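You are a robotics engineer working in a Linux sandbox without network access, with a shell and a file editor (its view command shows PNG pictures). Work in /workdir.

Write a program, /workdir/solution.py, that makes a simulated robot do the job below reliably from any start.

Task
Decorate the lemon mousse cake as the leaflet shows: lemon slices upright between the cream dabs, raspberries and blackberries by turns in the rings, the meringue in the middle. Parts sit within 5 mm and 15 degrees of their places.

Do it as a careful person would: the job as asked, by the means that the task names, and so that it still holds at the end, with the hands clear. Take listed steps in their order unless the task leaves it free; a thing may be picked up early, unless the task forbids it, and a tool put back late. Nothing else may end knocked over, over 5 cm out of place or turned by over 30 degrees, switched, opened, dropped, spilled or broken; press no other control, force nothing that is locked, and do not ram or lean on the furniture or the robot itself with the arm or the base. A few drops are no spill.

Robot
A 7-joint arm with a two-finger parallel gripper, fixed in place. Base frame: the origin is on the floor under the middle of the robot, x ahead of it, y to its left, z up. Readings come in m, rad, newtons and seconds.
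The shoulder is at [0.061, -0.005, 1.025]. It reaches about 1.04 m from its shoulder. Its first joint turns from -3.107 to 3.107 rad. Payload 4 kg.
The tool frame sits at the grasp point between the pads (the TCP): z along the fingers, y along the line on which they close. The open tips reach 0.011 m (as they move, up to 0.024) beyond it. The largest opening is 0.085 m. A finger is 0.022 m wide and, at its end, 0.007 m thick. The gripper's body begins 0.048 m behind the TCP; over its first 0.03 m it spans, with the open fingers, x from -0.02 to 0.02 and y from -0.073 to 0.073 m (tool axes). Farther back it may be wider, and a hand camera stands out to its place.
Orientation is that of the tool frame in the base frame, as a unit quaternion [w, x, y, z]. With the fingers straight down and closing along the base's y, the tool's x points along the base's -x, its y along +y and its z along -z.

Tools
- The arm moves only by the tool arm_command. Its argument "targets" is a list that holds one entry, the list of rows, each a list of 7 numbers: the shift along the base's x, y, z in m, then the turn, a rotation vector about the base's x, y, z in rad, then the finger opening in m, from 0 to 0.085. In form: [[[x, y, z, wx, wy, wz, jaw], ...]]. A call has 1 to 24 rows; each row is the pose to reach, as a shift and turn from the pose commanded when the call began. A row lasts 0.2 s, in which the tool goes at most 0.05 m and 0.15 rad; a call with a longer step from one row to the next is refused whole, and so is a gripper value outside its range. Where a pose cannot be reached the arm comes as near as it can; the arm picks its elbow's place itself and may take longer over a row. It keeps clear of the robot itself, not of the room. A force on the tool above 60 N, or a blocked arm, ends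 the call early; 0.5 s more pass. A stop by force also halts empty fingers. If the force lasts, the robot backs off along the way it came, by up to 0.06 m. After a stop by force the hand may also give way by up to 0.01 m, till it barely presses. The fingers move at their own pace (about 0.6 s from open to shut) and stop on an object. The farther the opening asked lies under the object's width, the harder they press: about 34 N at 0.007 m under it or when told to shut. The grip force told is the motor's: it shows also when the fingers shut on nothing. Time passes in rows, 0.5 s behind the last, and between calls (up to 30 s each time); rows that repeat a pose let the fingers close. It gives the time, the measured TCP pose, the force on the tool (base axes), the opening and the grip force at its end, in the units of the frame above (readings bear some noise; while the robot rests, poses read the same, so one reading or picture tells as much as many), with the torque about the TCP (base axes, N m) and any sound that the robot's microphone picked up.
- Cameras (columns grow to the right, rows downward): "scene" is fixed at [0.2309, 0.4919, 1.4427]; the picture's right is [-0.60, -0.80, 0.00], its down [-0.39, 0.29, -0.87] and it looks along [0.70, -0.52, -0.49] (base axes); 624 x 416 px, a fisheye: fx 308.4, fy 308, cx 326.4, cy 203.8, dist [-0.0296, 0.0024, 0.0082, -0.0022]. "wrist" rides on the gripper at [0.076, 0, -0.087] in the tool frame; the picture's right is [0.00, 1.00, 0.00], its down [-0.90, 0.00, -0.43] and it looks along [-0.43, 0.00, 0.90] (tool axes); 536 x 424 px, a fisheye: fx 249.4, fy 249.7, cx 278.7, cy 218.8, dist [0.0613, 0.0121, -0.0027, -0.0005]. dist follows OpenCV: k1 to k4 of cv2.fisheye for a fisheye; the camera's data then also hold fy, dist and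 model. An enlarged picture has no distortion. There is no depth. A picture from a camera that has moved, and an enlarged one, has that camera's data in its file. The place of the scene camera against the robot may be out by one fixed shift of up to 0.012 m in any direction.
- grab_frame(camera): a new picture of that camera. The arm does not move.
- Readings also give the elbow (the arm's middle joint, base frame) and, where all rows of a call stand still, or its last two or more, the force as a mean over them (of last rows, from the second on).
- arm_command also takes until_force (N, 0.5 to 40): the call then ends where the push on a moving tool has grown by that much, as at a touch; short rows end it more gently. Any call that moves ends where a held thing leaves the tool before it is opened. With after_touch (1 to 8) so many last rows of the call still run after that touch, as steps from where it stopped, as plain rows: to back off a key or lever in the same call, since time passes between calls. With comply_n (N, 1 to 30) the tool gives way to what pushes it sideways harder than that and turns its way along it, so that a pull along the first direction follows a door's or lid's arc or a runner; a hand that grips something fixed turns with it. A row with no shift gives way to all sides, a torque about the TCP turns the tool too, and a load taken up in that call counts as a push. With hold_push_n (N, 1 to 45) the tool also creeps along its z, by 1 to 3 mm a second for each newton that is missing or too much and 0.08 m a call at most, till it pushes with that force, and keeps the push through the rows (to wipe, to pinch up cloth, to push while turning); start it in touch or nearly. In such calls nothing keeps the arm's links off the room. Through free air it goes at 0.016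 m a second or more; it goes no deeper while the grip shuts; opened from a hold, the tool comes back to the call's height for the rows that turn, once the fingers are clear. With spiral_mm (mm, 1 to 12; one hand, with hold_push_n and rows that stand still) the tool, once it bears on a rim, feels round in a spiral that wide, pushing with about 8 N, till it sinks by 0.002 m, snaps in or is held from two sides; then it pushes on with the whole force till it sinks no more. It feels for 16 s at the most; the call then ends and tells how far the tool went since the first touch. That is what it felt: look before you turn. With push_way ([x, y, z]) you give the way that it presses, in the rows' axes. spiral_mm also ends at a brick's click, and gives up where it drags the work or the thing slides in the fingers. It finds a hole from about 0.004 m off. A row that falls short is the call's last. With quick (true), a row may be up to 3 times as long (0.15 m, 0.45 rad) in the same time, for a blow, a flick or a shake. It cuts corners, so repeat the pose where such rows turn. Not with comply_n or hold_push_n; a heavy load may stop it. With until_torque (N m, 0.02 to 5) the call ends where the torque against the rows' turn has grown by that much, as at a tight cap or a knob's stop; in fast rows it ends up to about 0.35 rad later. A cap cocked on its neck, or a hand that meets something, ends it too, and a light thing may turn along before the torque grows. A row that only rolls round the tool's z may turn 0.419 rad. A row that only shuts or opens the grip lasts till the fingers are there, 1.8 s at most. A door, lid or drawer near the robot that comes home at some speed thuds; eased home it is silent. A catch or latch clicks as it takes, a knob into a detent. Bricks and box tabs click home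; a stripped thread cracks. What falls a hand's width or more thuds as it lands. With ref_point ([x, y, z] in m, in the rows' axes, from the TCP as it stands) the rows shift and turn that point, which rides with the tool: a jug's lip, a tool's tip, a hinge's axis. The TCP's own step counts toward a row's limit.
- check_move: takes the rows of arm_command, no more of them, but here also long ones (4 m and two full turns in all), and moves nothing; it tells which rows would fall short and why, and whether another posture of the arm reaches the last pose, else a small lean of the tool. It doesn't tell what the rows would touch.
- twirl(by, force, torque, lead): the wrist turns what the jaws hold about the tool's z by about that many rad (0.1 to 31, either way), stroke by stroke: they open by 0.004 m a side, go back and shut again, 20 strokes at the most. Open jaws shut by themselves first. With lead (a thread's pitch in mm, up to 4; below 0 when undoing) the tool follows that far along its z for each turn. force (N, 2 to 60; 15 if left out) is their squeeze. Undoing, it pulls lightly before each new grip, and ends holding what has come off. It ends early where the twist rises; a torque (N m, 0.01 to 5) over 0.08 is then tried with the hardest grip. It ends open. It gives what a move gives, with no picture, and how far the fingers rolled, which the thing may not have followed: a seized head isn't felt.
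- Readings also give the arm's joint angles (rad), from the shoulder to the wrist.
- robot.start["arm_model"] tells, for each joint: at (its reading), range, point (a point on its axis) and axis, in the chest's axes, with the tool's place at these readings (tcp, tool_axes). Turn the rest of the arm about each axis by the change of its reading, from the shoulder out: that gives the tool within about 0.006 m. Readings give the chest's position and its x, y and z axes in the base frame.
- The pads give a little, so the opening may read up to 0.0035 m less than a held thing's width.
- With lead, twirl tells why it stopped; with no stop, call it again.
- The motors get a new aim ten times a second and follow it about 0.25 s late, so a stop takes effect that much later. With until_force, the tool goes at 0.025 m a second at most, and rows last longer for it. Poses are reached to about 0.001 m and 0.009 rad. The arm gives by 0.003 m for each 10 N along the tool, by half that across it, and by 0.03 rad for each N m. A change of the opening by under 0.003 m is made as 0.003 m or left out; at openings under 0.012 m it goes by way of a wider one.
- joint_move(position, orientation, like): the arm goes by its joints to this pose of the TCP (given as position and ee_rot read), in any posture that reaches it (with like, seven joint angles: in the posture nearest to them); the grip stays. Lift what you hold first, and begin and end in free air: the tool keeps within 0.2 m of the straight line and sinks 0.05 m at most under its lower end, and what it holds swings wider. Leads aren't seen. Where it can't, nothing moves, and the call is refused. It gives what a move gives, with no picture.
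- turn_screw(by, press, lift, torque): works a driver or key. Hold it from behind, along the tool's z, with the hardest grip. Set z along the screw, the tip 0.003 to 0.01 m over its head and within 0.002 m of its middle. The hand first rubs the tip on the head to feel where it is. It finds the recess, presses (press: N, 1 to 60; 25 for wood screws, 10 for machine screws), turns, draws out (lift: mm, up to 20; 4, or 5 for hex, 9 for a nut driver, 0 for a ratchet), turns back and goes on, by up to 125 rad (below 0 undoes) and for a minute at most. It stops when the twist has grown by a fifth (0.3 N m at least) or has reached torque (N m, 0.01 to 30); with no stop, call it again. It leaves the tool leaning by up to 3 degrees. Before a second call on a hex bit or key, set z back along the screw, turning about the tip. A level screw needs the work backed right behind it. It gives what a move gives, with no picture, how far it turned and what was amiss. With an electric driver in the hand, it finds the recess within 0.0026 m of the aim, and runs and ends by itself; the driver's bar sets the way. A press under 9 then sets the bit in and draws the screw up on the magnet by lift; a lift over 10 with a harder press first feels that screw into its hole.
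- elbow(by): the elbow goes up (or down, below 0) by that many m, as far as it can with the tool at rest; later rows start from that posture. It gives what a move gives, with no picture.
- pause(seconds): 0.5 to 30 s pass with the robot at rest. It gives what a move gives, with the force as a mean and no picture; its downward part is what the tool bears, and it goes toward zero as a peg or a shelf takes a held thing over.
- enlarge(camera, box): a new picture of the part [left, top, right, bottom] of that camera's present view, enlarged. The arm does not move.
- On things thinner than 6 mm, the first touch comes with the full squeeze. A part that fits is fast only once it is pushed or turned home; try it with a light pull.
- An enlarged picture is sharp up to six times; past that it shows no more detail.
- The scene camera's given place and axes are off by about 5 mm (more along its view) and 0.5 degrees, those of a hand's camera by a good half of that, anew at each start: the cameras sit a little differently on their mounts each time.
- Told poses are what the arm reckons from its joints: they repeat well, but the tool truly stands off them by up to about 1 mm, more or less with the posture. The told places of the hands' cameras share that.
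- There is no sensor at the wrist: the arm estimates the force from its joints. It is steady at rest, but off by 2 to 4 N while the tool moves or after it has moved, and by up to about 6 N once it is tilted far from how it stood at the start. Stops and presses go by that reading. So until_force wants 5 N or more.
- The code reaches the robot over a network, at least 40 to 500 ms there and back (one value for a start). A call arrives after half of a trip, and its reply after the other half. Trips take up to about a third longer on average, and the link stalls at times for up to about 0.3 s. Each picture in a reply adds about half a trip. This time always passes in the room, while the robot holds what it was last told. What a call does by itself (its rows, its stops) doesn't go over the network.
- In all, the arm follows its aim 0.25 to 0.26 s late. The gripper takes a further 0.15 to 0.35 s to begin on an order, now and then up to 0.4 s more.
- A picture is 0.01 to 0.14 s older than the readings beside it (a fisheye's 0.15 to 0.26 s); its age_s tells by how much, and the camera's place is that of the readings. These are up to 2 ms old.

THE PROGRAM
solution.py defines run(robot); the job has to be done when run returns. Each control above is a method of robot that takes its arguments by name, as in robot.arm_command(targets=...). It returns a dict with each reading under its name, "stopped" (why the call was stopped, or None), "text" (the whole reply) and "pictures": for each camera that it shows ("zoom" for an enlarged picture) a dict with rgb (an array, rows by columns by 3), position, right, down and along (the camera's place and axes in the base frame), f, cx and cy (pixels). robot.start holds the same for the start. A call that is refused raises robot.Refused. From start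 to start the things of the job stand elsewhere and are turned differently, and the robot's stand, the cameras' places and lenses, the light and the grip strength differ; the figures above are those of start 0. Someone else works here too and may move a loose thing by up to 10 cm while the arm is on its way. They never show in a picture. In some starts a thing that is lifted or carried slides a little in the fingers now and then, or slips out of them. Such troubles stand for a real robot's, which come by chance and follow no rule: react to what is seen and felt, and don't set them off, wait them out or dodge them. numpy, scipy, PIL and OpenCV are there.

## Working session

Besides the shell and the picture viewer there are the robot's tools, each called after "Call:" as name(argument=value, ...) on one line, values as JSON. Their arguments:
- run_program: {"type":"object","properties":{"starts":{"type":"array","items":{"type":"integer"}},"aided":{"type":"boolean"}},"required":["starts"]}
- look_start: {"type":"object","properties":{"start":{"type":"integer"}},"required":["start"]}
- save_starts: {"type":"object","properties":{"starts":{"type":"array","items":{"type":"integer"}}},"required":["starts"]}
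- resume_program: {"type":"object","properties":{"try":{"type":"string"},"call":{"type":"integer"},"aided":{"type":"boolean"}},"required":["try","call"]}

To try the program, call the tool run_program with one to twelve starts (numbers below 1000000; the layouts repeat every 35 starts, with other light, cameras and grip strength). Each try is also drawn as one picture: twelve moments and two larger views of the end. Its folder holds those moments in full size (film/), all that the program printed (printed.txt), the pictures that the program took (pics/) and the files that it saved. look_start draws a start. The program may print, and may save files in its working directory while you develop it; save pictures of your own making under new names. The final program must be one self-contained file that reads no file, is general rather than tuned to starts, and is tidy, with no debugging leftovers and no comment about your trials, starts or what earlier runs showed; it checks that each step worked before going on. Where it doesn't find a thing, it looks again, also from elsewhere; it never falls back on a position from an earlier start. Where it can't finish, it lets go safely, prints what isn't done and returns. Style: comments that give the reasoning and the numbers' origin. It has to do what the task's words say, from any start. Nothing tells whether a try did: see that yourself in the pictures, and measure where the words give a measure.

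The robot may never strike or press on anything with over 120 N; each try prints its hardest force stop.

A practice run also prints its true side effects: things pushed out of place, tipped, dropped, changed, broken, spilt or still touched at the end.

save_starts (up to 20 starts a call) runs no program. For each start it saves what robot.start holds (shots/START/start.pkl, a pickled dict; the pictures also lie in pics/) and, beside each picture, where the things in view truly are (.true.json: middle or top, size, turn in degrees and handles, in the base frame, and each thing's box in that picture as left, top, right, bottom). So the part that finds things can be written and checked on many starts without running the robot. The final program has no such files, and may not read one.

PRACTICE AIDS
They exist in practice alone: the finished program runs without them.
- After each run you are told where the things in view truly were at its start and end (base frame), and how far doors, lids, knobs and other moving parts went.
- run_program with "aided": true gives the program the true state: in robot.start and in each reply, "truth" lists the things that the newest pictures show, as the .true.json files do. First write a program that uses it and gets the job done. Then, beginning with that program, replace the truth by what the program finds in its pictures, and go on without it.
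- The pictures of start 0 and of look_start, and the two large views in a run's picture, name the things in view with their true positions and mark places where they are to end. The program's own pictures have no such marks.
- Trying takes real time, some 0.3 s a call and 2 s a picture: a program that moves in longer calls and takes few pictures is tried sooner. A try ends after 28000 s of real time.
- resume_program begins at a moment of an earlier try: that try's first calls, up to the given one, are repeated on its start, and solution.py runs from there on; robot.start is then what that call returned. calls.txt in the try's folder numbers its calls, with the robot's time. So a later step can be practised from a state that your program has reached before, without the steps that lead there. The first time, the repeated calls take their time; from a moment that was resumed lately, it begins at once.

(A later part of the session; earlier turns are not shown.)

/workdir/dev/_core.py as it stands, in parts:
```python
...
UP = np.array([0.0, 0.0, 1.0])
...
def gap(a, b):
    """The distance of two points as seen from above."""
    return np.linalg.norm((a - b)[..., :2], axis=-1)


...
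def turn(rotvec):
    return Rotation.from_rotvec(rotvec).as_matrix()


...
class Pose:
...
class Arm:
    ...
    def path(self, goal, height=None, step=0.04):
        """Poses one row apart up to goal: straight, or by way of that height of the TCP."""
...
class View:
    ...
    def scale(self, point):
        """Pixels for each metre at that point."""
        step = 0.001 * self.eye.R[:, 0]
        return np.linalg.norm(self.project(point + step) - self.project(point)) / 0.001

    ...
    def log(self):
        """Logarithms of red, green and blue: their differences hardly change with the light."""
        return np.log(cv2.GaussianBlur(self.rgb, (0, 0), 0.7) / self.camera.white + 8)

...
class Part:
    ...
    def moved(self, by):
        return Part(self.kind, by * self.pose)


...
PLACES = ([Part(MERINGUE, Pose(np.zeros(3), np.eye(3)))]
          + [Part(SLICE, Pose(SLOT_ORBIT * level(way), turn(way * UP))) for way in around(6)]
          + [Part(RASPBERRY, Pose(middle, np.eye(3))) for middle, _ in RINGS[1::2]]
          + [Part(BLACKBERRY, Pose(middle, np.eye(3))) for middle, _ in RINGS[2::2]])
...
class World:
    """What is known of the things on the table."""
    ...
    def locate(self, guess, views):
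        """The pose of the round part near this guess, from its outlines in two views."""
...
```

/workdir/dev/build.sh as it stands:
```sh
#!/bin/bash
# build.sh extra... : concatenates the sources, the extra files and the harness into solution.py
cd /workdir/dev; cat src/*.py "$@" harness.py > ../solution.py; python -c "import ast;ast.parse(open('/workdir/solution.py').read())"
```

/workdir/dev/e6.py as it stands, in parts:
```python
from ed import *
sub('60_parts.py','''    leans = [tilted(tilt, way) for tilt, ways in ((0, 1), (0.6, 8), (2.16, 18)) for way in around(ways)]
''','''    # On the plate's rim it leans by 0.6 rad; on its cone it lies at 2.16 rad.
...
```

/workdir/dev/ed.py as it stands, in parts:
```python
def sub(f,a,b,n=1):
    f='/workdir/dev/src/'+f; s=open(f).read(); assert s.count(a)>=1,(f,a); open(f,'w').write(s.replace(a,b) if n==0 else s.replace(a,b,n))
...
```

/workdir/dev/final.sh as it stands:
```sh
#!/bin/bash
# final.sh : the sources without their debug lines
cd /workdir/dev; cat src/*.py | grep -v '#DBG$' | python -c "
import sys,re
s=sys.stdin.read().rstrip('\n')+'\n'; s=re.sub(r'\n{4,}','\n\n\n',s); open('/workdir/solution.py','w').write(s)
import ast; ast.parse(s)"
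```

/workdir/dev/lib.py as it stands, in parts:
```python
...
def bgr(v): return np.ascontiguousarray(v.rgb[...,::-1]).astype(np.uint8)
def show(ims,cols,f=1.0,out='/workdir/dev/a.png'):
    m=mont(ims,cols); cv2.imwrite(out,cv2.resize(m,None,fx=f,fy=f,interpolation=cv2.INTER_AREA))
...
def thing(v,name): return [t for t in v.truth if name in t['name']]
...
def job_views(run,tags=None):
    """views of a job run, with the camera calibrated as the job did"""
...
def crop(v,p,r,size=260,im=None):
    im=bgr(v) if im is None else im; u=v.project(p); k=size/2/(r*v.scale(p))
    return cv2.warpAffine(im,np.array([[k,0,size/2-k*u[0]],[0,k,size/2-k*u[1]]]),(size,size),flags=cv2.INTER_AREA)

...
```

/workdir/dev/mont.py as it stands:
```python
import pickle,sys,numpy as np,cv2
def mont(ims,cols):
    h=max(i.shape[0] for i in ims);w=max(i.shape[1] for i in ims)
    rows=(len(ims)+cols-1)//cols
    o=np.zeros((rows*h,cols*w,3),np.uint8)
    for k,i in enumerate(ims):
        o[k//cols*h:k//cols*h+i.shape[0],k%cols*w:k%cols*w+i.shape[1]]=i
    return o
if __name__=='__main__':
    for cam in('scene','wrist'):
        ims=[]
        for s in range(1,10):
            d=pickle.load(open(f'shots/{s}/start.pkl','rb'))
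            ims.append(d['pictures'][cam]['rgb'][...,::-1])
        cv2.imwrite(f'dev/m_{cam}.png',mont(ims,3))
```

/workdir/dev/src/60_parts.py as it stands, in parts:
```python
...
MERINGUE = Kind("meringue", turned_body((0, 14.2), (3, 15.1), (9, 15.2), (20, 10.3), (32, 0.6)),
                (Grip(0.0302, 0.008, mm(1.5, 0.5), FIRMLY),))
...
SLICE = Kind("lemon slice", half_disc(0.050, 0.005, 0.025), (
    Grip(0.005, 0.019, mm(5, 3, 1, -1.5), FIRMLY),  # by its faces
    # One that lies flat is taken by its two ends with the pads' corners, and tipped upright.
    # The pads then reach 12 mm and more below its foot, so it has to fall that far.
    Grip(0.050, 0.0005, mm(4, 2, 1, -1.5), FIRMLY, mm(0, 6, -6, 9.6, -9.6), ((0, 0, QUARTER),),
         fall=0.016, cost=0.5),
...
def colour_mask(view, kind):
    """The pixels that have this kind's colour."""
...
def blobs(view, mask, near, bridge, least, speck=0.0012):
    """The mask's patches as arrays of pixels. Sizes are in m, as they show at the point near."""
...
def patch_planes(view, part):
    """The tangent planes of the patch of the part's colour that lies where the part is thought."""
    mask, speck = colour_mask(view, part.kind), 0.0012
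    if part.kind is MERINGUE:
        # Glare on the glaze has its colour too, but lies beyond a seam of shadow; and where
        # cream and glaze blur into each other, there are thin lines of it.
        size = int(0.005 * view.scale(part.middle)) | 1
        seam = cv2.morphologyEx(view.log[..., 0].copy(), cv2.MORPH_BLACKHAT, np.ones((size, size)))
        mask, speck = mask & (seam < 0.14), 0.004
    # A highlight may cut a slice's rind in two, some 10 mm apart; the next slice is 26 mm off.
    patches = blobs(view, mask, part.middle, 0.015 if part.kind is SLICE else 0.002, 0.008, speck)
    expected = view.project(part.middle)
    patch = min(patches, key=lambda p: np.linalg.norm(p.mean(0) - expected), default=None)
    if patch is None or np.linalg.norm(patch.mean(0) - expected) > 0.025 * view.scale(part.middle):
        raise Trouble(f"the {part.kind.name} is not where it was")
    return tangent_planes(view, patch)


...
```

View /workdir/dev/a.png

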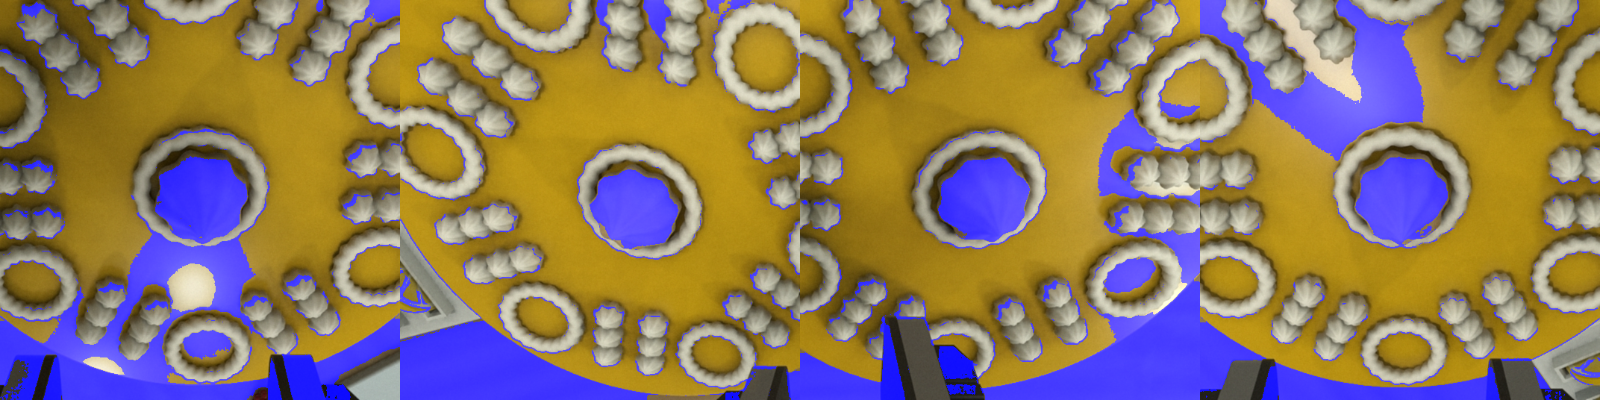

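```bash
cd /workdir/dev; cat > t_br.py <<'E'
from lib import *
import _core
from multiprocessing import Pool
orig=_core.blobs
def one(run):
    try: cam,V,cake=job_views(run,('side meringue','side cake','A meringue','B meringue'))
    except Exception: return []
    w=World(cake,cam.arm.shoulder); out=[]
    for a,b in zip(V,V[1:]):
        if b.n-a.n>4 or not b.truth: continue
        T=thing(b,'meringue'); C=thing(b,'mousse cake')
        if not T or not C or abs(T[0]['centre'][2]-0.834)>0.001 or gap(np.array(T[0]['centre']),np.array(C[0]['centre']))>0.003: continue
        w.cake=Pose(np.r_[C[0]['centre'][:2],cake.p[2]],turn(np.radians(C[0]['yaw'])*UP))
        g=PLACES[0].moved(w.cake); r=[]
        for br in (0.002,0.0):
            _core.blobs=lambda v,m,n,bridge,l,s=0.0012: orig(v,m,n,br,l,s)
            _core._OUT.clear()
            try:
                p=w.locate(g,[a,b]); mis=float(_core._OUT[-1].split('misfit')[1].split()[0]); r.append((gap(p.middle,np.array(T[0]['centre']))*1e3,mis,p.upright))
            except Trouble as e: r.append((99,9,False))
        out.append((run,b.n,r))
    return out
with Pool(2) as p:
    R=sum(p.map(one,[os.path.basename(r) for r in sorted(glob.glob('/workdir/runs/0[23]*')) if os.path.exists(r+'/log.pkl')]),[])
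A=np.array([r[2] for r in R],float); print(A.shape)
for k in (0,1): print('fails',np.sum((A[:,k,0]>3)|(A[:,k,2]==0)),'err',np.percentile(A[:,k,0],[50,90,97]),'mis',np.percentile(A[:,k,1],[50,90,97]))
for r,a in zip(R,A):
    if (a[:,0]>2.5).any() or (a[:,2]==0).any(): print(r[0],r[1],a.round(1).tolist())
E
time ./py t_br.py
```

```text
(82, 2, 3)
fails 7 err [ 0.8333  1.6522 99.    ] mis [1.0817 1.5021 9.    ]
fails 6 err [ 0.8185  1.5613 99.    ] mis [1.0811 1.2655 9.    ]
025_start22 219 [[99.0, 9.0, 0.0], [99.0, 9.0, 0.0]]
025_start22 630 [[5.1, 1.2, 0.0], [5.1, 1.2, 0.0]]
033_start1045 46 [[99.0, 9.0, 0.0], [1.3, 1.1, 1.0]]
033_start1045 50 [[99.0, 9.0, 0.0], [99.0, 9.0, 0.0]]
033_start1045 52 [[99.0, 9.0, 0.0], [99.0, 9.0, 0.0]]
033_start1045 56 [[99.0, 9.0, 0.0], [99.0, 9.0, 0.0]]
033_start1045 68 [[99.0, 9.0, 0.0], [99.0, 9.0, 0.0]]
real	0m38.157s
user	1m1.428s
sys	0m7.963s
```

```bash
cd /workdir/dev; python - <<'E'
from ed import *
sub('60_parts.py','''    mask, speck = colour_mask(view, part.kind), 0.0012
    if part.kind is MERINGUE:
        # Glare on the glaze has its colour too, but lies beyond a seam of shadow; and where
''','''    mask, speck = colour_mask(view, part.kind), 0.0012
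    # A highlight may cut a slice's rind in two, some 10 mm apart; the next slice is 26 mm off.
    bridge = 0.015 if part.kind is SLICE else 0.002
    if part.kind is MERINGUE:
        # Glare on the glaze has its colour too, but lies beyond a seam of shadow; and where
''')
sub('60_parts.py','''        mask, speck = mask & (seam < 0.14), 0.004
    # A highlight may cut a slice's rind in two, some 10 mm apart; the next slice is 26 mm off.
    patches = blobs(view, mask, part.middle, 0.015 if part.kind is SLICE else 0.002, 0.008, speck)
''','''        mask, speck, bridge = mask & (seam < 0.14), 0.004, 0
    patches = blobs(view, mask, part.middle, bridge, 0.008, speck)
''')
E
cat > t_r33.py <<'E'
from lib import *
cam,V,cake=job_views('025_start22',('side meringue','side cake','A meringue','B meringue'))
ims=[]
for v in V:
    if v.n in (217,219,628,630):
        p=np.array(thing(v,'meringue')[0]['centre'])
        mask=colour_mask(v,MERINGUE); size = int(0.005 * v.scale(p)) | 1
        seam = cv2.morphologyEx(v.log[..., 0].copy(), cv2.MORPH_BLACKHAT, np.ones((size, size)))
        im=bgr(v); ims.append(crop(v,p,0.05,300,im)); im[mask&(seam<0.14)]//=2; im[...,0][mask&(seam<0.14)]=255
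        ims.append(crop(v,p,0.05,300,im)); print(v.n,v.tag,p)
show(ims,4)
E
./py t_r33.py; grep -n "meringue" ../runs/025_start22/out.txt | cut -c1-150
```

```text
217 side cake [0.559 0.318 0.834]
219 side cake [0.559 0.318 0.834]
630 side meringue [0.559 0.318 0.834]
7:[17 35]    raw tilt meringue 0 err [-0.2 -1.   2.6] t0
8:[17 35] locate meringue [0.7334 0.1032 0.7488] tilt 0 misfit 0.6401 99 err [ 0.4 -0.8  0.8] t0
19:[30 56] TROUBLE the cake has been moved at [0.4946 0.3381 0.8625] over0 meringue
27:[53 91]    raw tilt meringue 0 err [ 0.6 -0.1  2. ] t0
28:[53 91] locate meringue [0.5596 0.3177 0.8188] tilt 0 misfit 0.9102 64 err [ 0.6 -0.3  0.8] t0
131:[219 371] DOUBT meringue 0 err [ 0.3 -0.2  0.8] t0
390:[632 1074]    raw tilt meringue 0 err [ 0.3 -0.1  1.6] t0
391:[632 1074] locate meringue [0.5595 0.3175 0.8188] tilt 0 misfit 0.9357 64 err [ 0.5 -0.5  0.8] t0
516:[794 1372]    raw tilt meringue 0 err [ 0.7 -2.3  5.8] t0
517:[794 1372] locate meringue [0.56   0.3166 0.8188] tilt 0 misfit 1.4905 64 err [ 1.  -2.4  0.8] t0
520:[796 1375] final meringue True err [ 0.6 -1.7  0.8] t0
```

View /workdir/dev/a.png

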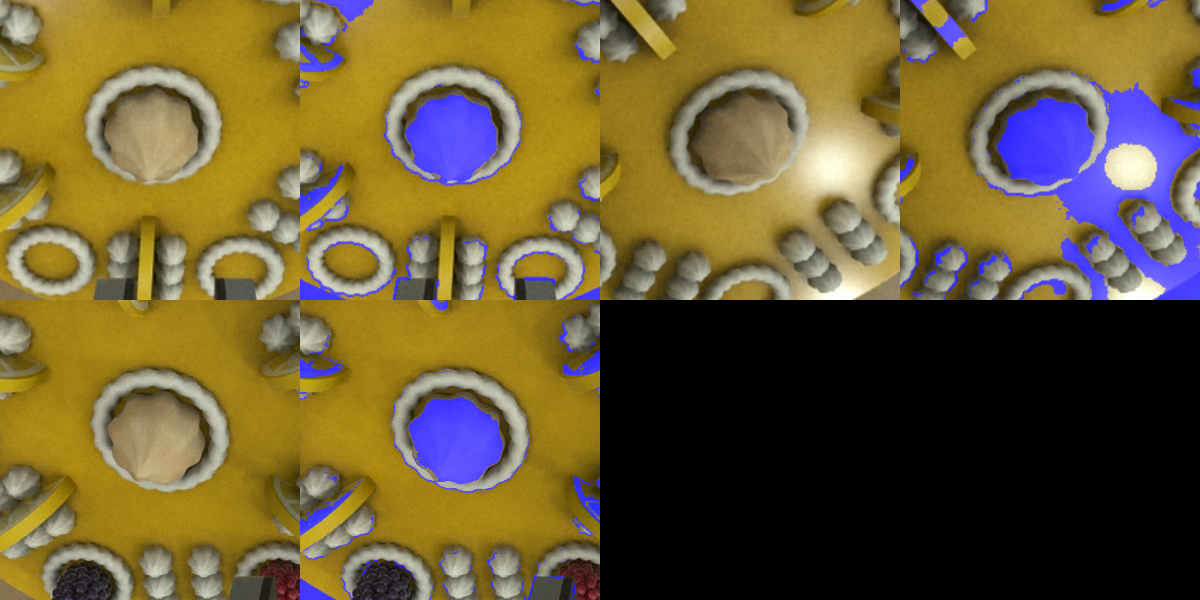

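```bash
cd /workdir/dev; sed -e 's/for br in (0.002,0.0):/for br in (0.004,0.006):/' -e 's/orig(v,m,n,br,l,s)/orig(v,m,n,0,l,br)/' t_br.py > t_br2.py; ./py t_br2.py
```

```text
(82, 2, 3)
fails 6 err [ 0.8185  1.5613 99.    ] mis [1.0811 1.2655 9.    ]
fails 7 err [ 1.0504  1.7411 99.    ] mis [1.1667 1.3824 9.    ]
025_start22 219 [[99.0, 9.0, 0.0], [1.7, 1.5, 1.0]]
025_start22 282 [[0.4, 1.5, 1.0], [3.1, 1.5, 1.0]]
025_start22 630 [[5.1, 1.2, 0.0], [5.5, 1.1, 0.0]]
025_start22 794 [[1.9, 1.5, 1.0], [3.5, 1.5, 1.0]]
033_start1045 50 [[99.0, 9.0, 0.0], [99.0, 9.0, 0.0]]
033_start1045 52 [[99.0, 9.0, 0.0], [99.0, 9.0, 0.0]]
033_start1045 56 [[99.0, 9.0, 0.0], [99.0, 9.0, 0.0]]
033_start1045 68 [[99.0, 9.0, 0.0], [99.0, 9.0, 0.0]]
```

```bash
cd /workdir/dev; ./build.sh; cat score.py | head -60
```

```text
"""score.py PREFIX : judges aided runs by the truth in their logs"""
import os,sys,glob,pickle,re,numpy as np
def judge(T):
    cake=[t for t in T if 'mousse cake' in t['name']]
    if not cake: return 'no cake in truth'
    c=np.array(cake[0]['centre']); yaw=np.radians(cake[0]['yaw']); out=[]; ok=True; par={}
    for name,z in(('meringue',.834),('lemon slice',.8305),('raspberry',.8285),('blackberry',.8305)):
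        P=[t for t in T if name in t['name'] and 'rack' not in t['name']]; e=[]; used=set()
        for t in P:
            d=np.array(t['centre'])-c; a=np.arctan2(d[1],d[0])-yaw
            off=0 if name=='lemon slice' else np.pi/6; k=round((a-off)/(np.pi/3)); w=yaw+off+k*np.pi/3
            r={'meringue':0,'lemon slice':.067}.get(name,.076); g=np.r_[c[:2]+r*np.array([np.cos(w),np.sin(w)]),z]
            m=np.linalg.norm(t['centre']-g)*1e3; tw=abs((t['yaw']-np.degrees(w)+90)%180-90) if name=='lemon slice' else 0
            e.append('%.1f'%m+('/t%d'%t['tilt'] if t.get('tilt') else '')+('/y%d'%tw if tw>3 else '')); used.add(k%6); par.setdefault(name,set()).add(k%2)
            ok&=m<5 and t.get('tilt',0)<15 and tw<15
        ok&=len(used)=={'meringue':1,'lemon slice':6}.get(name,3); out.append(name[0]+' '+' '.join(e))
    ok&=len(par.get('raspberry',()))==1 and len(par.get('blackberry',()))==1 and par['raspberry']!=par['blackberry']
    return ('OK  ' if ok else 'FAIL')+' '+' | '.join(out)
if __name__=='__main__':
  for r in sorted(sum([glob.glob(f'/workdir/runs/{p}*') for p in sys.argv[1:]],[])):
    L=pickle.load(open(r+'/log.pkl','rb')); T=[e['reply']['truth'] for e in L if e['reply'].get('truth')]
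    print(r[14:],judge(T[-1]) if T else '')
    for l in open(r+"/out.txt") if os.environ.get("V") else ():
        if 'TROUBLE' in l or 'Error' in l or 'NOT' in l: print('     ',l.strip()[:110])
```

Call:
run_program(starts=[2100,2103,2106,2109,2111,2115,2117,2118,2119,2122,2123,2130], aided=true)

```text
start 2100: the program ran to its end; ended at 985 s after 610 calls; force stops 0; side effects: none; picture: runs/034_start2100/film.png
truly, at the start (base frame, m): lemon mousse cake middle [0.505, 0.387, 0.784], turned -46.0 degrees; lemon slice middle [0.375, 0.536, 0.76], turned -154.0 degrees; lemon slice middle [0.361, 0.564, 0.76], turned -154.0 degrees; lemon slice middle [0.347, 0.592, 0.76], turned -154.0 degrees; lemon slice middle [0.333, 0.62, 0.76], turned -154.0 degrees; lemon slice middle [0.32, 0.648, 0.76], turned -154.0 degrees; lemon slice middle [0.306, 0.675, 0.76], turned -154.0 degrees; raspberry middle [0.59, 0.274, 0.749], turned -100.0 degrees; blackberry middle [0.763, 0.095, 0.75], turned -134.0 degrees; raspberry middle [0.684, 0.079, 0.751], turned -63.0 degrees; blackberry middle [0.521, 0.175, 0.753], turned -17.0 degrees; raspberry middle [0.816, 0.168, 0.751], turned 141.0 degrees; blackberry middle [0.661, 0.223, 0.761], turned 16.0 degrees; toasted meringue middle [0.733, 0.175, 0.764], turned 135.0 degrees; china berry board middle [0.684, 0.189, 0.744], turned -45.0 degrees
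truly, at the end (base frame, m): lemon mousse cake middle [0.505, 0.387, 0.784], turned -46.0 degrees; lemon slice middle [0.569, 0.403, 0.83], turned -166.0 degrees; lemon slice middle [0.523, 0.451, 0.83], turned -106.0 degrees; lemon slice middle [0.552, 0.338, 0.83], turned 135.0 degrees; lemon slice middle [0.457, 0.435, 0.83], turned -45.0 degrees; lemon slice middle [0.487, 0.322, 0.83], turned -106.0 degrees; lemon slice middle [0.44, 0.37, 0.83], turned -166.0 degrees; raspberry middle [0.578, 0.366, 0.829], turned 48.0 degrees; blackberry middle [0.559, 0.44, 0.831], turned 34.0 degrees; raspberry middle [0.486, 0.461, 0.829], turned -79.0 degrees; blackberry middle [0.432, 0.408, 0.831], turned 40.0 degrees; raspberry middle [0.45, 0.333, 0.829], turned 139.0 degrees; blackberry middle [0.523, 0.313, 0.831], turned 16.0 degrees; toasted meringue middle [0.504, 0.387, 0.834], turned 165.0 degrees

start 2103: the program ran to its end; ended at 1045 s after 552 calls; force stops 0; side effects: none; picture: runs/034_start2103/film.png
truly, at the start (base frame, m): lemon mousse cake middle [0.591, 0.334, 0.784], turned -47.0 degrees; lemon slice middle [0.4, 0.426, 0.76], turned -162.0 degrees; lemon slice middle [0.39, 0.456, 0.76], turned -162.0 degrees; lemon slice middle [0.38, 0.485, 0.76], turned -162.0 degrees; lemon slice middle [0.37, 0.515, 0.76], turned -162.0 degrees; lemon slice middle [0.36, 0.544, 0.76], turned -162.0 degrees; lemon slice middle [0.351, 0.573, 0.76], turned -162.0 degrees; raspberry middle [0.713, 0.122, 0.759], turned 39.0 degrees; blackberry middle [0.802, 0.205, 0.75], turned 139.0 degrees; raspberry middle [0.879, 0.095, 0.759], turned -25.0 degrees; blackberry middle [0.709, 0.226, 0.753], turned -156.0 degrees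; raspberry middle [0.626, 0.139, 0.751], turned -109.0 degrees; blackberry middle [0.771, 0.0, 0.753], turned -108.0 degrees; toasted meringue middle [0.843, 0.11, 0.764], turned -35.0 degrees
truly, at the end (base frame, m): lemon mousse cake middle [0.591, 0.334, 0.784], turned -47.0 degrees; lemon slice middle [0.656, 0.349, 0.83], turned -167.0 degrees; lemon slice middle [0.61, 0.397, 0.83], turned -107.0 degrees; lemon slice middle [0.637, 0.284, 0.83], turned 133.0 degrees; lemon slice middle [0.546, 0.382, 0.83], turned 133.0 degrees; lemon slice middle [0.571, 0.27, 0.83], turned -107.0 degrees; lemon slice middle [0.526, 0.319, 0.83], turned -167.0 degrees; raspberry middle [0.574, 0.408, 0.829], turned 37.0 degrees; blackberry middle [0.646, 0.386, 0.831], turned 160.0 degrees; raspberry middle [0.536, 0.282, 0.829], turned -72.0 degrees; blackberry middle [0.518, 0.356, 0.831], turned -83.0 degrees; raspberry middle [0.664, 0.311, 0.829], turned -50.0 degrees; blackberry middle [0.607, 0.259, 0.831], turned -94.0 degrees; toasted meringue middle [0.591, 0.335, 0.834], turned -52.0 degrees; fruit slice rack middle [0.375, 0.5, 0.748], turned -71.0 degrees

start 2106: the program ran to its end; ended at 751 s after 509 calls; force stops 0; side effects: none; picture: runs/034_start2106/film.png
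truly, at the start (base frame, m): lemon mousse cake middle [0.474, 0.367, 0.784], turned 155.0 degrees; lemon slice middle [0.311, 0.465, 0.76], turned -134.0 degrees; lemon slice middle [0.289, 0.486, 0.76], turned -134.0 degrees; lemon slice middle [0.267, 0.508, 0.76], turned -134.0 degrees; lemon slice middle [0.245, 0.53, 0.76], turned -134.0 degrees; lemon slice middle [0.223, 0.551, 0.76], turned -134.0 degrees; lemon slice middle [0.2, 0.573, 0.76], turned -134.0 degrees; raspberry middle [0.605, 0.197, 0.759], turned 14.0 degrees; blackberry middle [0.654, 0.187, 0.761], turned 175.0 degrees; raspberry middle [0.733, 0.174, 0.751], turned 157.0 degrees; blackberry middle [0.67, 0.067, 0.761], turned -27.0 degrees; raspberry middle [0.594, 0.098, 0.751], turned -91.0 degrees; blackberry middle [0.651, 0.261, 0.75], turned -32.0 degrees; toasted meringue middle [0.686, 0.144, 0.764], turned 125.0 degrees; china berry board middle [0.649, 0.154, 0.744], turned -45.0 degrees
truly, at the end (base frame, m): lemon mousse cake middle [0.474, 0.367, 0.784], turned 155.0 degrees; lemon slice middle [0.529, 0.405, 0.83], turned -146.0 degrees; lemon slice middle [0.469, 0.434, 0.83], turned -86.0 degrees; lemon slice middle [0.535, 0.339, 0.83], turned 155.0 degrees; lemon slice middle [0.413, 0.396, 0.83], turned 154.0 degrees; lemon slice middle [0.48, 0.299, 0.83], turned -85.0 degrees; lemon slice middle [0.419, 0.329, 0.83], turned -145.0 degrees; raspberry middle [0.55, 0.372, 0.829], turned 94.0 degrees; blackberry middle [0.507, 0.435, 0.831], turned -165.0 degrees; raspberry middle [0.441, 0.298, 0.829], turned 146.0 degrees; blackberry middle [0.398, 0.36, 0.831], turned 67.0 degrees; raspberry middle [0.431, 0.43, 0.829], turned -88.0 degrees; blackberry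 middle [0.517, 0.304, 0.831], turned 85.0 degrees; toasted meringue middle [0.475, 0.367, 0.834], turned 144.0 degrees

start 2109: the program ran to its end; ended at 784 s after 516 calls; force stops 0; side effects: none; picture: runs/034_start2109/film.png
truly, at the start (base frame, m): lemon mousse cake middle [0.513, 0.43, 0.784], turned -143.0 degrees; lemon slice middle [0.357, 0.517, 0.76], turned -135.0 degrees; lemon slice middle [0.336, 0.538, 0.76], turned -135.0 degrees; lemon slice middle [0.314, 0.56, 0.76], turned -135.0 degrees; lemon slice middle [0.292, 0.582, 0.76], turned -135.0 degrees; lemon slice middle [0.27, 0.604, 0.76], turned -135.0 degrees; lemon slice middle [0.248, 0.626, 0.76], turned -135.0 degrees; raspberry middle [0.6, 0.234, 0.759], turned -113.0 degrees; blackberry middle [0.679, 0.307, 0.753], turned 146.0 degrees; raspberry middle [0.681, 0.156, 0.759], turned -20.0 degrees; blackberry middle [0.643, 0.119, 0.753], turned 2.0 degrees; raspberry middle [0.638, 0.215, 0.759], turned -73.0 degrees; blackberry middle [0.68, 0.076, 0.75], turned 132.0 degrees; toasted meringue middle [0.733, 0.175, 0.764], turned 135.0 degrees; fruit slice rack middle [0.303, 0.571, 0.748], turned -45.0 degrees
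truly, at the end (base frame, m): lemon mousse cake middle [0.513, 0.43, 0.784], turned -143.0 degrees; lemon slice middle [0.567, 0.47, 0.83], turned -143.0 degrees; lemon slice middle [0.505, 0.496, 0.83], turned -83.0 degrees; lemon slice middle [0.576, 0.404, 0.83], turned 157.0 degrees; lemon slice middle [0.451, 0.455, 0.83], turned 158.0 degrees; lemon slice middle [0.522, 0.362, 0.83], turned -83.0 degrees; lemon slice middle [0.46, 0.389, 0.83], turned -143.0 degrees; raspberry middle [0.589, 0.44, 0.829], turned -90.0 degrees; blackberry middle [0.438, 0.42, 0.831], turned -146.0 degrees; raspberry middle [0.484, 0.36, 0.829], turned 4.0 degrees; blackberry middle [0.543, 0.5, 0.831], turned -53.0 degrees; raspberry middle [0.467, 0.49, 0.829], turned -50.0 degrees; blackberry middle [0.559, 0.369, 0.831], turned 169.0 degrees; toasted meringue middle [0.513, 0.43, 0.834], turned 159.0 degrees; fruit slice rack middle [0.303, 0.571, 0.748], turned -45.0 degrees

start 2111: the program ran to its end; ended at 748 s after 516 calls; force stops 0; side effects: none; picture: runs/034_start2111/film.png
truly, at the start (base frame, m): lemon mousse cake middle [0.536, 0.303, 0.784], turned -61.0 degrees; lemon slice middle [0.393, 0.41, 0.76], turned -135.0 degrees; lemon slice middle [0.371, 0.432, 0.76], turned -135.0 degrees; lemon slice middle [0.349, 0.454, 0.76], turned -135.0 degrees; lemon slice middle [0.327, 0.476, 0.76], turned -135.0 degrees; lemon slice middle [0.305, 0.498, 0.76], turned -135.0 degrees; lemon slice middle [0.283, 0.52, 0.76], turned -135.0 degrees; raspberry middle [0.689, 0.144, 0.759], turned -17.0 degrees; blackberry middle [0.735, -0.043, 0.75], turned 136.0 degrees; raspberry middle [0.626, 0.144, 0.751], turned -151.0 degrees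; blackberry middle [0.75, 0.025, 0.761], turned 16.0 degrees; raspberry middle [0.687, 0.204, 0.751], turned -44.0 degrees; blackberry middle [0.673, 0.07, 0.761], turned 58.0 degrees; toasted meringue middle [0.773, 0.075, 0.764], turned -11.0 degrees; china berry board middle [0.723, 0.078, 0.744], turned -45.0 degrees; fruit slice rack middle [0.338, 0.465, 0.748], turned -45.0 degrees
truly, at the end (base frame, m): lemon mousse cake middle [0.536, 0.303, 0.784], turned -61.0 degrees; lemon slice middle [0.571, 0.361, 0.83], turned -121.0 degrees; lemon slice middle [0.604, 0.302, 0.83], turned 179.0 degrees; lemon slice middle [0.504, 0.363, 0.83], turned -60.0 degrees; lemon slice middle [0.569, 0.245, 0.83], turned 119.0 degrees; lemon slice middle [0.469, 0.305, 0.83], turned 178.0 degrees; lemon slice middle [0.501, 0.246, 0.83], turned -121.0 degrees; raspberry middle [0.601, 0.264, 0.829], turned 25.0 degrees; blackberry middle [0.535, 0.228, 0.831], turned -80.0 degrees; raspberry middle [0.538, 0.38, 0.829], turned -106.0 degrees; blackberry middle [0.471, 0.343, 0.831], turned 74.0 degrees; raspberry middle [0.469, 0.267, 0.829], turned -122.0 degrees; blackberry middle [0.603, 0.34, 0.831], turned 115.0 degrees; toasted meringue middle [0.537, 0.304, 0.834], turned 18.0 degrees; fruit slice rack middle [0.338, 0.465, 0.748], turned -45.0 degrees

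start 2115: the program ran to its end; ended at 734 s after 501 calls; force stops 0; side effects: none; picture: runs/034_start2115/film.png
truly, at the start (base frame, m): lemon mousse cake middle [0.572, 0.296, 0.784], turned -55.0 degrees; lemon slice middle [0.428, 0.446, 0.76], turned -135.0 degrees; lemon slice middle [0.406, 0.468, 0.76], turned -135.0 degrees; lemon slice middle [0.384, 0.49, 0.76], turned -135.0 degrees; lemon slice middle [0.362, 0.512, 0.76], turned -135.0 degrees; lemon slice middle [0.34, 0.534, 0.76], turned -135.0 degrees; lemon slice middle [0.319, 0.555, 0.76], turned -135.0 degrees; raspberry middle [0.751, 0.19, 0.758], turned 124.0 degrees; blackberry middle [0.725, 0.04, 0.753], turned -126.0 degrees; raspberry middle [0.655, 0.114, 0.751], turned -45.0 degrees; blackberry middle [0.755, 0.01, 0.753], turned 98.0 degrees; raspberry middle [0.788, 0.18, 0.758], turned 150.0 degrees; blackberry middle [0.794, 0.126, 0.76], turned 174.0 degrees; toasted meringue middle [0.827, 0.096, 0.764], turned 131.0 degrees
truly, at the end (base frame, m): lemon mousse cake middle [0.549, 0.21, 0.784], turned -55.0 degrees; lemon slice middle [0.616, 0.217, 0.83], turned -175.0 degrees; lemon slice middle [0.577, 0.271, 0.83], turned -115.0 degrees; lemon slice middle [0.587, 0.156, 0.83], turned 125.0 degrees; lemon slice middle [0.51, 0.264, 0.83], turned 125.0 degrees; lemon slice middle [0.521, 0.149, 0.83], turned -115.0 degrees; lemon slice middle [0.483, 0.204, 0.83], turned -175.0 degrees; raspberry middle [0.542, 0.286, 0.829], turned 129.0 degrees; blackberry middle [0.556, 0.134, 0.831], turned -120.0 degrees; raspberry middle [0.618, 0.178, 0.829], turned 35.0 degrees; blackberry middle [0.48, 0.241, 0.831], turned 164.0 degrees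; raspberry middle [0.487, 0.167, 0.829], turned 66.0 degrees; blackberry middle [0.611, 0.254, 0.831], turned 105.0 degrees; toasted meringue middle [0.549, 0.21, 0.834], turned -163.0 degrees
Looking again: the cake has been moved

start 2117: the program ran to its end; ended at 1001 s after 667 calls; force stops 0; side effects: none; picture: runs/034_start2117/film.png
truly, at the start (base frame, m): lemon mousse cake middle [0.476, 0.443, 0.784], turned 148.0 degrees; lemon slice middle [0.334, 0.558, 0.76], turned -142.0 degrees; lemon slice middle [0.315, 0.582, 0.76], turned -142.0 degrees; lemon slice middle [0.296, 0.607, 0.76], turned -142.0 degrees; lemon slice middle [0.277, 0.631, 0.76], turned -142.0 degrees; lemon slice middle [0.258, 0.655, 0.76], turned -142.0 degrees; lemon slice middle [0.239, 0.68, 0.76], turned -142.0 degrees; raspberry middle [0.697, 0.353, 0.75], turned 134.0 degrees; blackberry middle [0.576, 0.313, 0.75], turned -135.0 degrees; raspberry middle [0.793, 0.199, 0.75], turned 44.0 degrees; blackberry middle [0.677, 0.154, 0.753], turned 126.0 degrees; raspberry middle [0.799, 0.258, 0.751], turned -49.0 degrees; blackberry middle [0.663, 0.246, 0.761], turned 124.0 degrees; toasted meringue middle [0.733, 0.245, 0.764], turned 135.0 degrees; china berry board middle [0.684, 0.26, 0.744], turned -45.0 degrees
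truly, at the end (base frame, m): lemon mousse cake middle [0.476, 0.443, 0.784], turned 148.0 degrees; lemon slice middle [0.536, 0.474, 0.83], turned -152.0 degrees; lemon slice middle [0.479, 0.509, 0.83], turned -92.0 degrees; lemon slice middle [0.535, 0.407, 0.83], turned 148.0 degrees; lemon slice middle [0.42, 0.479, 0.83], turned 148.0 degrees; lemon slice middle [0.474, 0.377, 0.83], turned -92.0 degrees; lemon slice middle [0.418, 0.412, 0.83], turned -152.0 degrees; raspberry middle [0.552, 0.44, 0.829], turned -90.0 degrees; blackberry middle [0.4, 0.446, 0.831], turned -65.0 degrees; raspberry middle [0.441, 0.51, 0.829], turned -103.0 degrees; blackberry middle [0.512, 0.375, 0.831], turned 139.0 degrees; raspberry middle [0.435, 0.379, 0.829], turned -126.0 degrees; blackberry middle [0.517, 0.507, 0.831], turned 123.0 degrees; toasted meringue middle [0.477, 0.443, 0.834], turned 163.0 degrees

start 2118: the program ran to its end; ended at 700 s after 484 calls; force stops 0; side effects: none; picture: runs/034_start2118/film.png
truly, at the start (base frame, m): lemon mousse cake middle [0.427, 0.413, 0.784], turned -43.0 degrees; lemon slice middle [0.36, 0.587, 0.76], turned -145.0 degrees; lemon slice middle [0.342, 0.612, 0.76], turned -145.0 degrees; lemon slice middle [0.325, 0.638, 0.76], turned -145.0 degrees; lemon slice middle [0.307, 0.663, 0.76], turned -145.0 degrees; lemon slice middle [0.29, 0.689, 0.76], turned -145.0 degrees; lemon slice middle [0.272, 0.715, 0.76], turned -145.0 degrees; raspberry middle [0.591, 0.252, 0.758], turned 139.0 degrees; blackberry middle [0.561, 0.201, 0.753], turned 145.0 degrees; raspberry middle [0.66, 0.108, 0.751], turned -145.0 degrees; blackberry middle [0.632, 0.284, 0.76], turned 34.0 degrees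; raspberry middle [0.691, 0.271, 0.758], turned 53.0 degrees; blackberry middle [0.556, 0.286, 0.753], turned 61.0 degrees; toasted meringue middle [0.711, 0.218, 0.764], turned 139.0 degrees
truly, at the end (base frame, m): lemon mousse cake middle [0.427, 0.413, 0.784], turned -43.0 degrees; lemon slice middle [0.442, 0.479, 0.83], turned -103.0 degrees; lemon slice middle [0.491, 0.433, 0.83], turned -163.0 degrees; lemon slice middle [0.377, 0.459, 0.83], turned -43.0 degrees; lemon slice middle [0.477, 0.368, 0.83], turned 137.0 degrees; lemon slice middle [0.363, 0.394, 0.83], turned -164.0 degrees; lemon slice middle [0.412, 0.347, 0.83], turned -103.0 degrees; raspberry middle [0.404, 0.486, 0.829], turned 125.0 degrees; blackberry middle [0.479, 0.469, 0.831], turned -154.0 degrees; raspberry middle [0.376, 0.358, 0.829], turned -83.0 degrees; blackberry middle [0.449, 0.34, 0.831], turned 22.0 degrees; raspberry middle [0.502, 0.396, 0.829], turned 100.0 degrees; blackberry middle [0.353, 0.431, 0.831], turned 168.0 degrees; toasted meringue middle [0.427, 0.414, 0.834], turned 171.0 degrees

start 2119: the program ran to its end; ended at 842 s after 592 calls; force stops 0; side effects: none; picture: runs/034_start2119/film.png
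truly, at the start (base frame, m): lemon mousse cake middle [0.521, 0.465, 0.784], turned -47.0 degrees; lemon slice middle [0.36, 0.588, 0.76], turned -130.0 degrees; lemon slice middle [0.336, 0.608, 0.76], turned -130.0 degrees; lemon slice middle [0.312, 0.628, 0.76], turned -130.0 degrees; lemon slice middle [0.288, 0.648, 0.76], turned -130.0 degrees; lemon slice middle [0.265, 0.668, 0.76], turned -130.0 degrees; lemon slice middle [0.241, 0.688, 0.76], turned -130.0 degrees; raspberry middle [0.614, 0.245, 0.75], turned 146.0 degrees; blackberry middle [0.631, 0.207, 0.753], turned -87.0 degrees; raspberry middle [0.634, 0.306, 0.759], turned -50.0 degrees; blackberry middle [0.815, 0.221, 0.75], turned 59.0 degrees; raspberry middle [0.686, 0.147, 0.751], turned 55.0 degrees; blackberry middle [0.703, 0.303, 0.761], turned -16.0 degrees; toasted meringue middle [0.772, 0.281, 0.764], turned 154.0 degrees
truly, at the end (base frame, m): lemon mousse cake middle [0.521, 0.465, 0.784], turned -47.0 degrees; lemon slice middle [0.54, 0.528, 0.83], turned -107.0 degrees; lemon slice middle [0.586, 0.48, 0.83], turned -167.0 degrees; lemon slice middle [0.475, 0.514, 0.83], turned -47.0 degrees; lemon slice middle [0.567, 0.416, 0.83], turned 133.0 degrees; lemon slice middle [0.455, 0.45, 0.83], turned -167.0 degrees; lemon slice middle [0.501, 0.4, 0.83], turned -107.0 degrees; raspberry middle [0.593, 0.443, 0.829], turned -74.0 degrees; blackberry middle [0.577, 0.517, 0.831], turned -58.0 degrees; raspberry middle [0.504, 0.539, 0.829], turned -51.0 degrees; blackberry middle [0.537, 0.391, 0.831], turned -156.0 degrees; raspberry middle [0.465, 0.413, 0.829], turned 113.0 degrees; blackberry middle [0.448, 0.487, 0.831], turned 41.0 degrees; toasted meringue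 middle [0.521, 0.466, 0.834], turned -178.0 degrees

start 2122: the program ran to its end; ended at 831 s after 531 calls; force stops 0; side effects: none; picture: runs/034_start2122/film.png
truly, at the start (base frame, m): lemon mousse cake middle [0.494, 0.339, 0.784], turned -34.0 degrees; lemon slice middle [0.341, 0.426, 0.76], turned -135.0 degrees; lemon slice middle [0.319, 0.448, 0.76], turned -135.0 degrees; lemon slice middle [0.298, 0.47, 0.76], turned -135.0 degrees; lemon slice middle [0.276, 0.492, 0.76], turned -135.0 degrees; lemon slice middle [0.254, 0.514, 0.76], turned -135.0 degrees; lemon slice middle [0.232, 0.536, 0.76], turned -135.0 degrees; raspberry middle [0.594, 0.157, 0.759], turned 54.0 degrees; blackberry middle [0.684, 0.232, 0.753], turned 63.0 degrees; raspberry middle [0.808, 0.062, 0.749], turned -92.0 degrees; blackberry middle [0.753, 0.152, 0.753], turned 135.0 degrees; raspberry middle [0.694, 0.001, 0.751], turned 20.0 degrees; blackberry middle [0.641, 0.209, 0.761], turned 38.0 degrees; toasted meringue middle [0.733, 0.104, 0.764], turned 135.0 degrees; china berry board middle [0.684, 0.119, 0.744], turned -45.0 degrees
truly, at the end (base frame, m): lemon mousse cake middle [0.494, 0.339, 0.784], turned -34.0 degrees; lemon slice middle [0.554, 0.368, 0.83], turned -154.0 degrees; lemon slice middle [0.499, 0.405, 0.83], turned -94.0 degrees; lemon slice middle [0.55, 0.301, 0.83], turned 146.0 degrees; lemon slice middle [0.439, 0.377, 0.83], turned 146.0 degrees; lemon slice middle [0.49, 0.272, 0.83], turned -94.0 degrees; lemon slice middle [0.434, 0.31, 0.83], turned -154.0 degrees; raspberry middle [0.571, 0.333, 0.829], turned 65.0 degrees; blackberry middle [0.527, 0.27, 0.831], turned 59.0 degrees;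 raspberry middle [0.451, 0.276, 0.829], turned -58.0 degrees; blackberry middle [0.537, 0.401, 0.831], turned 115.0 degrees; raspberry middle [0.461, 0.407, 0.829], turned 15.0 degrees; blackberry middle [0.418, 0.344, 0.831], turned 49.0 degrees; toasted meringue middle [0.494, 0.338, 0.834], turned 161.0 degrees; fruit slice rack middle [0.287, 0.481, 0.748], turned -45.0 degrees

start 2123: the program ran to its end; ended at 881 s after 489 calls; force stops 0; side effects: none; picture: runs/034_start2123/film.png
truly, at the start (base frame, m): lemon mousse cake middle [0.476, 0.414, 0.784], turned -36.0 degrees; lemon slice middle [0.335, 0.565, 0.76], turned -125.0 degrees; lemon slice middle [0.31, 0.583, 0.76], turned -125.0 degrees; lemon slice middle [0.284, 0.6, 0.76], turned -125.0 degrees; lemon slice middle [0.259, 0.618, 0.76], turned -125.0 degrees; lemon slice middle [0.233, 0.636, 0.76], turned -125.0 degrees; lemon slice middle [0.208, 0.653, 0.76], turned -125.0 degrees; raspberry middle [0.724, 0.173, 0.758], turned -142.0 degrees; blackberry middle [0.54, 0.239, 0.754], turned -101.0 degrees; raspberry middle [0.585, 0.182, 0.751], turned 16.0 degrees; blackberry middle [0.66, 0.142, 0.761], turned -17.0 degrees; raspberry middle [0.695, 0.119, 0.751], turned 34.0 degrees; blackberry middle [0.655, 0.19, 0.761], turned 45.0 degrees; toasted meringue middle [0.691, 0.23, 0.764], turned 43.0 degrees; china berry board middle [0.649, 0.225, 0.744], turned -45.0 degrees
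truly, at the end (base frame, m): lemon mousse cake middle [0.476, 0.414, 0.784], turned -36.0 degrees; lemon slice middle [0.537, 0.442, 0.83], turned -156.0 degrees; lemon slice middle [0.483, 0.481, 0.83], turned -97.0 degrees; lemon slice middle [0.53, 0.374, 0.83], turned 144.0 degrees; lemon slice middle [0.422, 0.454, 0.83], turned 144.0 degrees; lemon slice middle [0.468, 0.348, 0.83], turned -97.0 degrees; lemon slice middle [0.414, 0.388, 0.83], turned -156.0 degrees; raspberry middle [0.43, 0.353, 0.829], turned -134.0 degrees; blackberry middle [0.4, 0.424, 0.831], turned -48.0 degrees; raspberry middle [0.551, 0.406, 0.829], turned 53.0 degrees; blackberry middle [0.506, 0.345, 0.831], turned -10.0 degrees; raspberry middle [0.446, 0.484, 0.829], turned 162.0 degrees; blackberry middle [0.521, 0.476, 0.831], turned 55.0 degrees; toasted meringue middle [0.477, 0.415, 0.834], turned 67.0 degrees

start 2130: the program ran to its end; ended at 958 s after 602 calls; force stops 0; side effects: none; picture: runs/034_start2130/film.png
truly, at the start (base frame, m): lemon mousse cake middle [0.563, 0.328, 0.784], turned -51.0 degrees; lemon slice middle [0.435, 0.45, 0.76], turned -140.0 degrees; lemon slice middle [0.415, 0.473, 0.76], turned -140.0 degrees; lemon slice middle [0.395, 0.497, 0.76], turned -140.0 degrees; lemon slice middle [0.376, 0.521, 0.76], turned -140.0 degrees; lemon slice middle [0.356, 0.545, 0.76], turned -140.0 degrees; lemon slice middle [0.336, 0.569, 0.76], turned -140.0 degrees; raspberry middle [0.784, 0.196, 0.75], turned 131.0 degrees; blackberry middle [0.741, 0.246, 0.753], turned 150.0 degrees; raspberry middle [0.626, 0.144, 0.751], turned -133.0 degrees; blackberry middle [0.857, 0.124, 0.753], turned 20.0 degrees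; raspberry middle [0.764, 0.003, 0.75], turned 139.0 degrees; blackberry middle [0.681, 0.085, 0.753], turned 94.0 degrees; toasted meringue middle [0.804, 0.104, 0.764], turned 135.0 degrees
truly, at the end (base frame, m): lemon mousse cake middle [0.563, 0.328, 0.784], turned -51.0 degrees; lemon slice middle [0.63, 0.338, 0.83], turned -171.0 degrees; lemon slice middle [0.588, 0.39, 0.83], turned -111.0 degrees; lemon slice middle [0.606, 0.275, 0.83], turned 128.0 degrees; lemon slice middle [0.521, 0.379, 0.83], turned -51.0 degrees; lemon slice middle [0.539, 0.265, 0.83], turned -111.0 degrees; lemon slice middle [0.497, 0.317, 0.83], turned -172.0 degrees; raspberry middle [0.552, 0.402, 0.829], turned -11.0 degrees; blackberry middle [0.575, 0.253, 0.831], turned 130.0 degrees; raspberry middle [0.635, 0.3, 0.829], turned -78.0 degrees; blackberry middle [0.492, 0.356, 0.831], turned -18.0 degrees; raspberry middle [0.504, 0.28, 0.829], turned -175.0 degrees; blackberry middle [0.622, 0.376, 0.831], turned 73.0 degrees; toasted meringue middle [0.564, 0.328, 0.834], turned 159.0 degrees
```

```bash
cd /workdir/dev; V=1 ./py score.py 034; cp -r src src_034; ./final.sh && python lint.py; wc -l ../solution.py
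```

```text
034_start2100 OK   m 1.0 | l 1.1 0.8 1.1 1.6 0.9 0.9 | r 0.5 0.8 1.3 | b 0.9 0.5 0.7
034_start2103 OK   m 1.0 | l 0.6 1.3 1.2 1.3 0.7 0.6 | r 0.5 0.8 1.0 | b 0.8 0.6 1.5
034_start2106 OK   m 1.0 | l 0.7 1.0 0.7 0.9 1.4 0.7 | r 1.7 1.0 1.1 | b 1.3 0.7 1.1
034_start2109 OK   m 0.0 | l 0.8 0.7 1.4 1.3 1.8 1.0 | r 1.1 0.9 0.9 | b 1.0 0.6 0.6
034_start2111 OK   m 1.4 | l 0.9 1.1 1.6 0.9 1.0 0.8 | r 0.5 1.3 1.1 | b 1.2 1.0 0.7
034_start2115 OK   m 0.0 | l 1.3 0.7 1.1 1.2 0.7 0.9 | r 0.7 0.5 0.8 | b 0.7 1.2 0.7
      [30 51] TROUBLE the cake has been moved at [0.5674 0.2942 0.8611] over0 meringue
034_start2117 OK   m 1.0 | l 1.1 1.3 2.3 1.1 1.1 1.3 | r 0.6 0.9 1.0 | b 0.6 1.1 1.0
034_start2118 OK   m 1.0 | l 0.9 0.7 1.2 1.3 0.8 0.9 | r 1.0 1.1 1.1 | b 0.7 0.6 1.0
034_start2119 OK   m 1.0 | l 1.3 0.6 0.6 0.6 0.9 1.1 | r 0.9 0.5 0.7 | b 0.7 1.2 0.6
034_start2122 OK   m 1.0 | l 0.7 1.0 0.9 0.9 0.9 0.7 | r 1.5 0.7 0.7 | b 0.9 1.2 0.6
034_start2123 OK   m 1.4 | l 0.9 0.6 0.8 0.8 1.3 1.6 | r 1.5 0.8 1.2 | b 2.2 1.1 0.8
034_start2130 OK   m 1.0 | l 1.1 1.2 1.3 1.2 0.7 0.7 | r 1.5 1.4 0.5 | b 0.5 0.9 0.5
2152 lines; over 100: []
undefined set()
single use ['__mul__', '__call__']
attr never read set()
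[]
2151 ../solution.py
```

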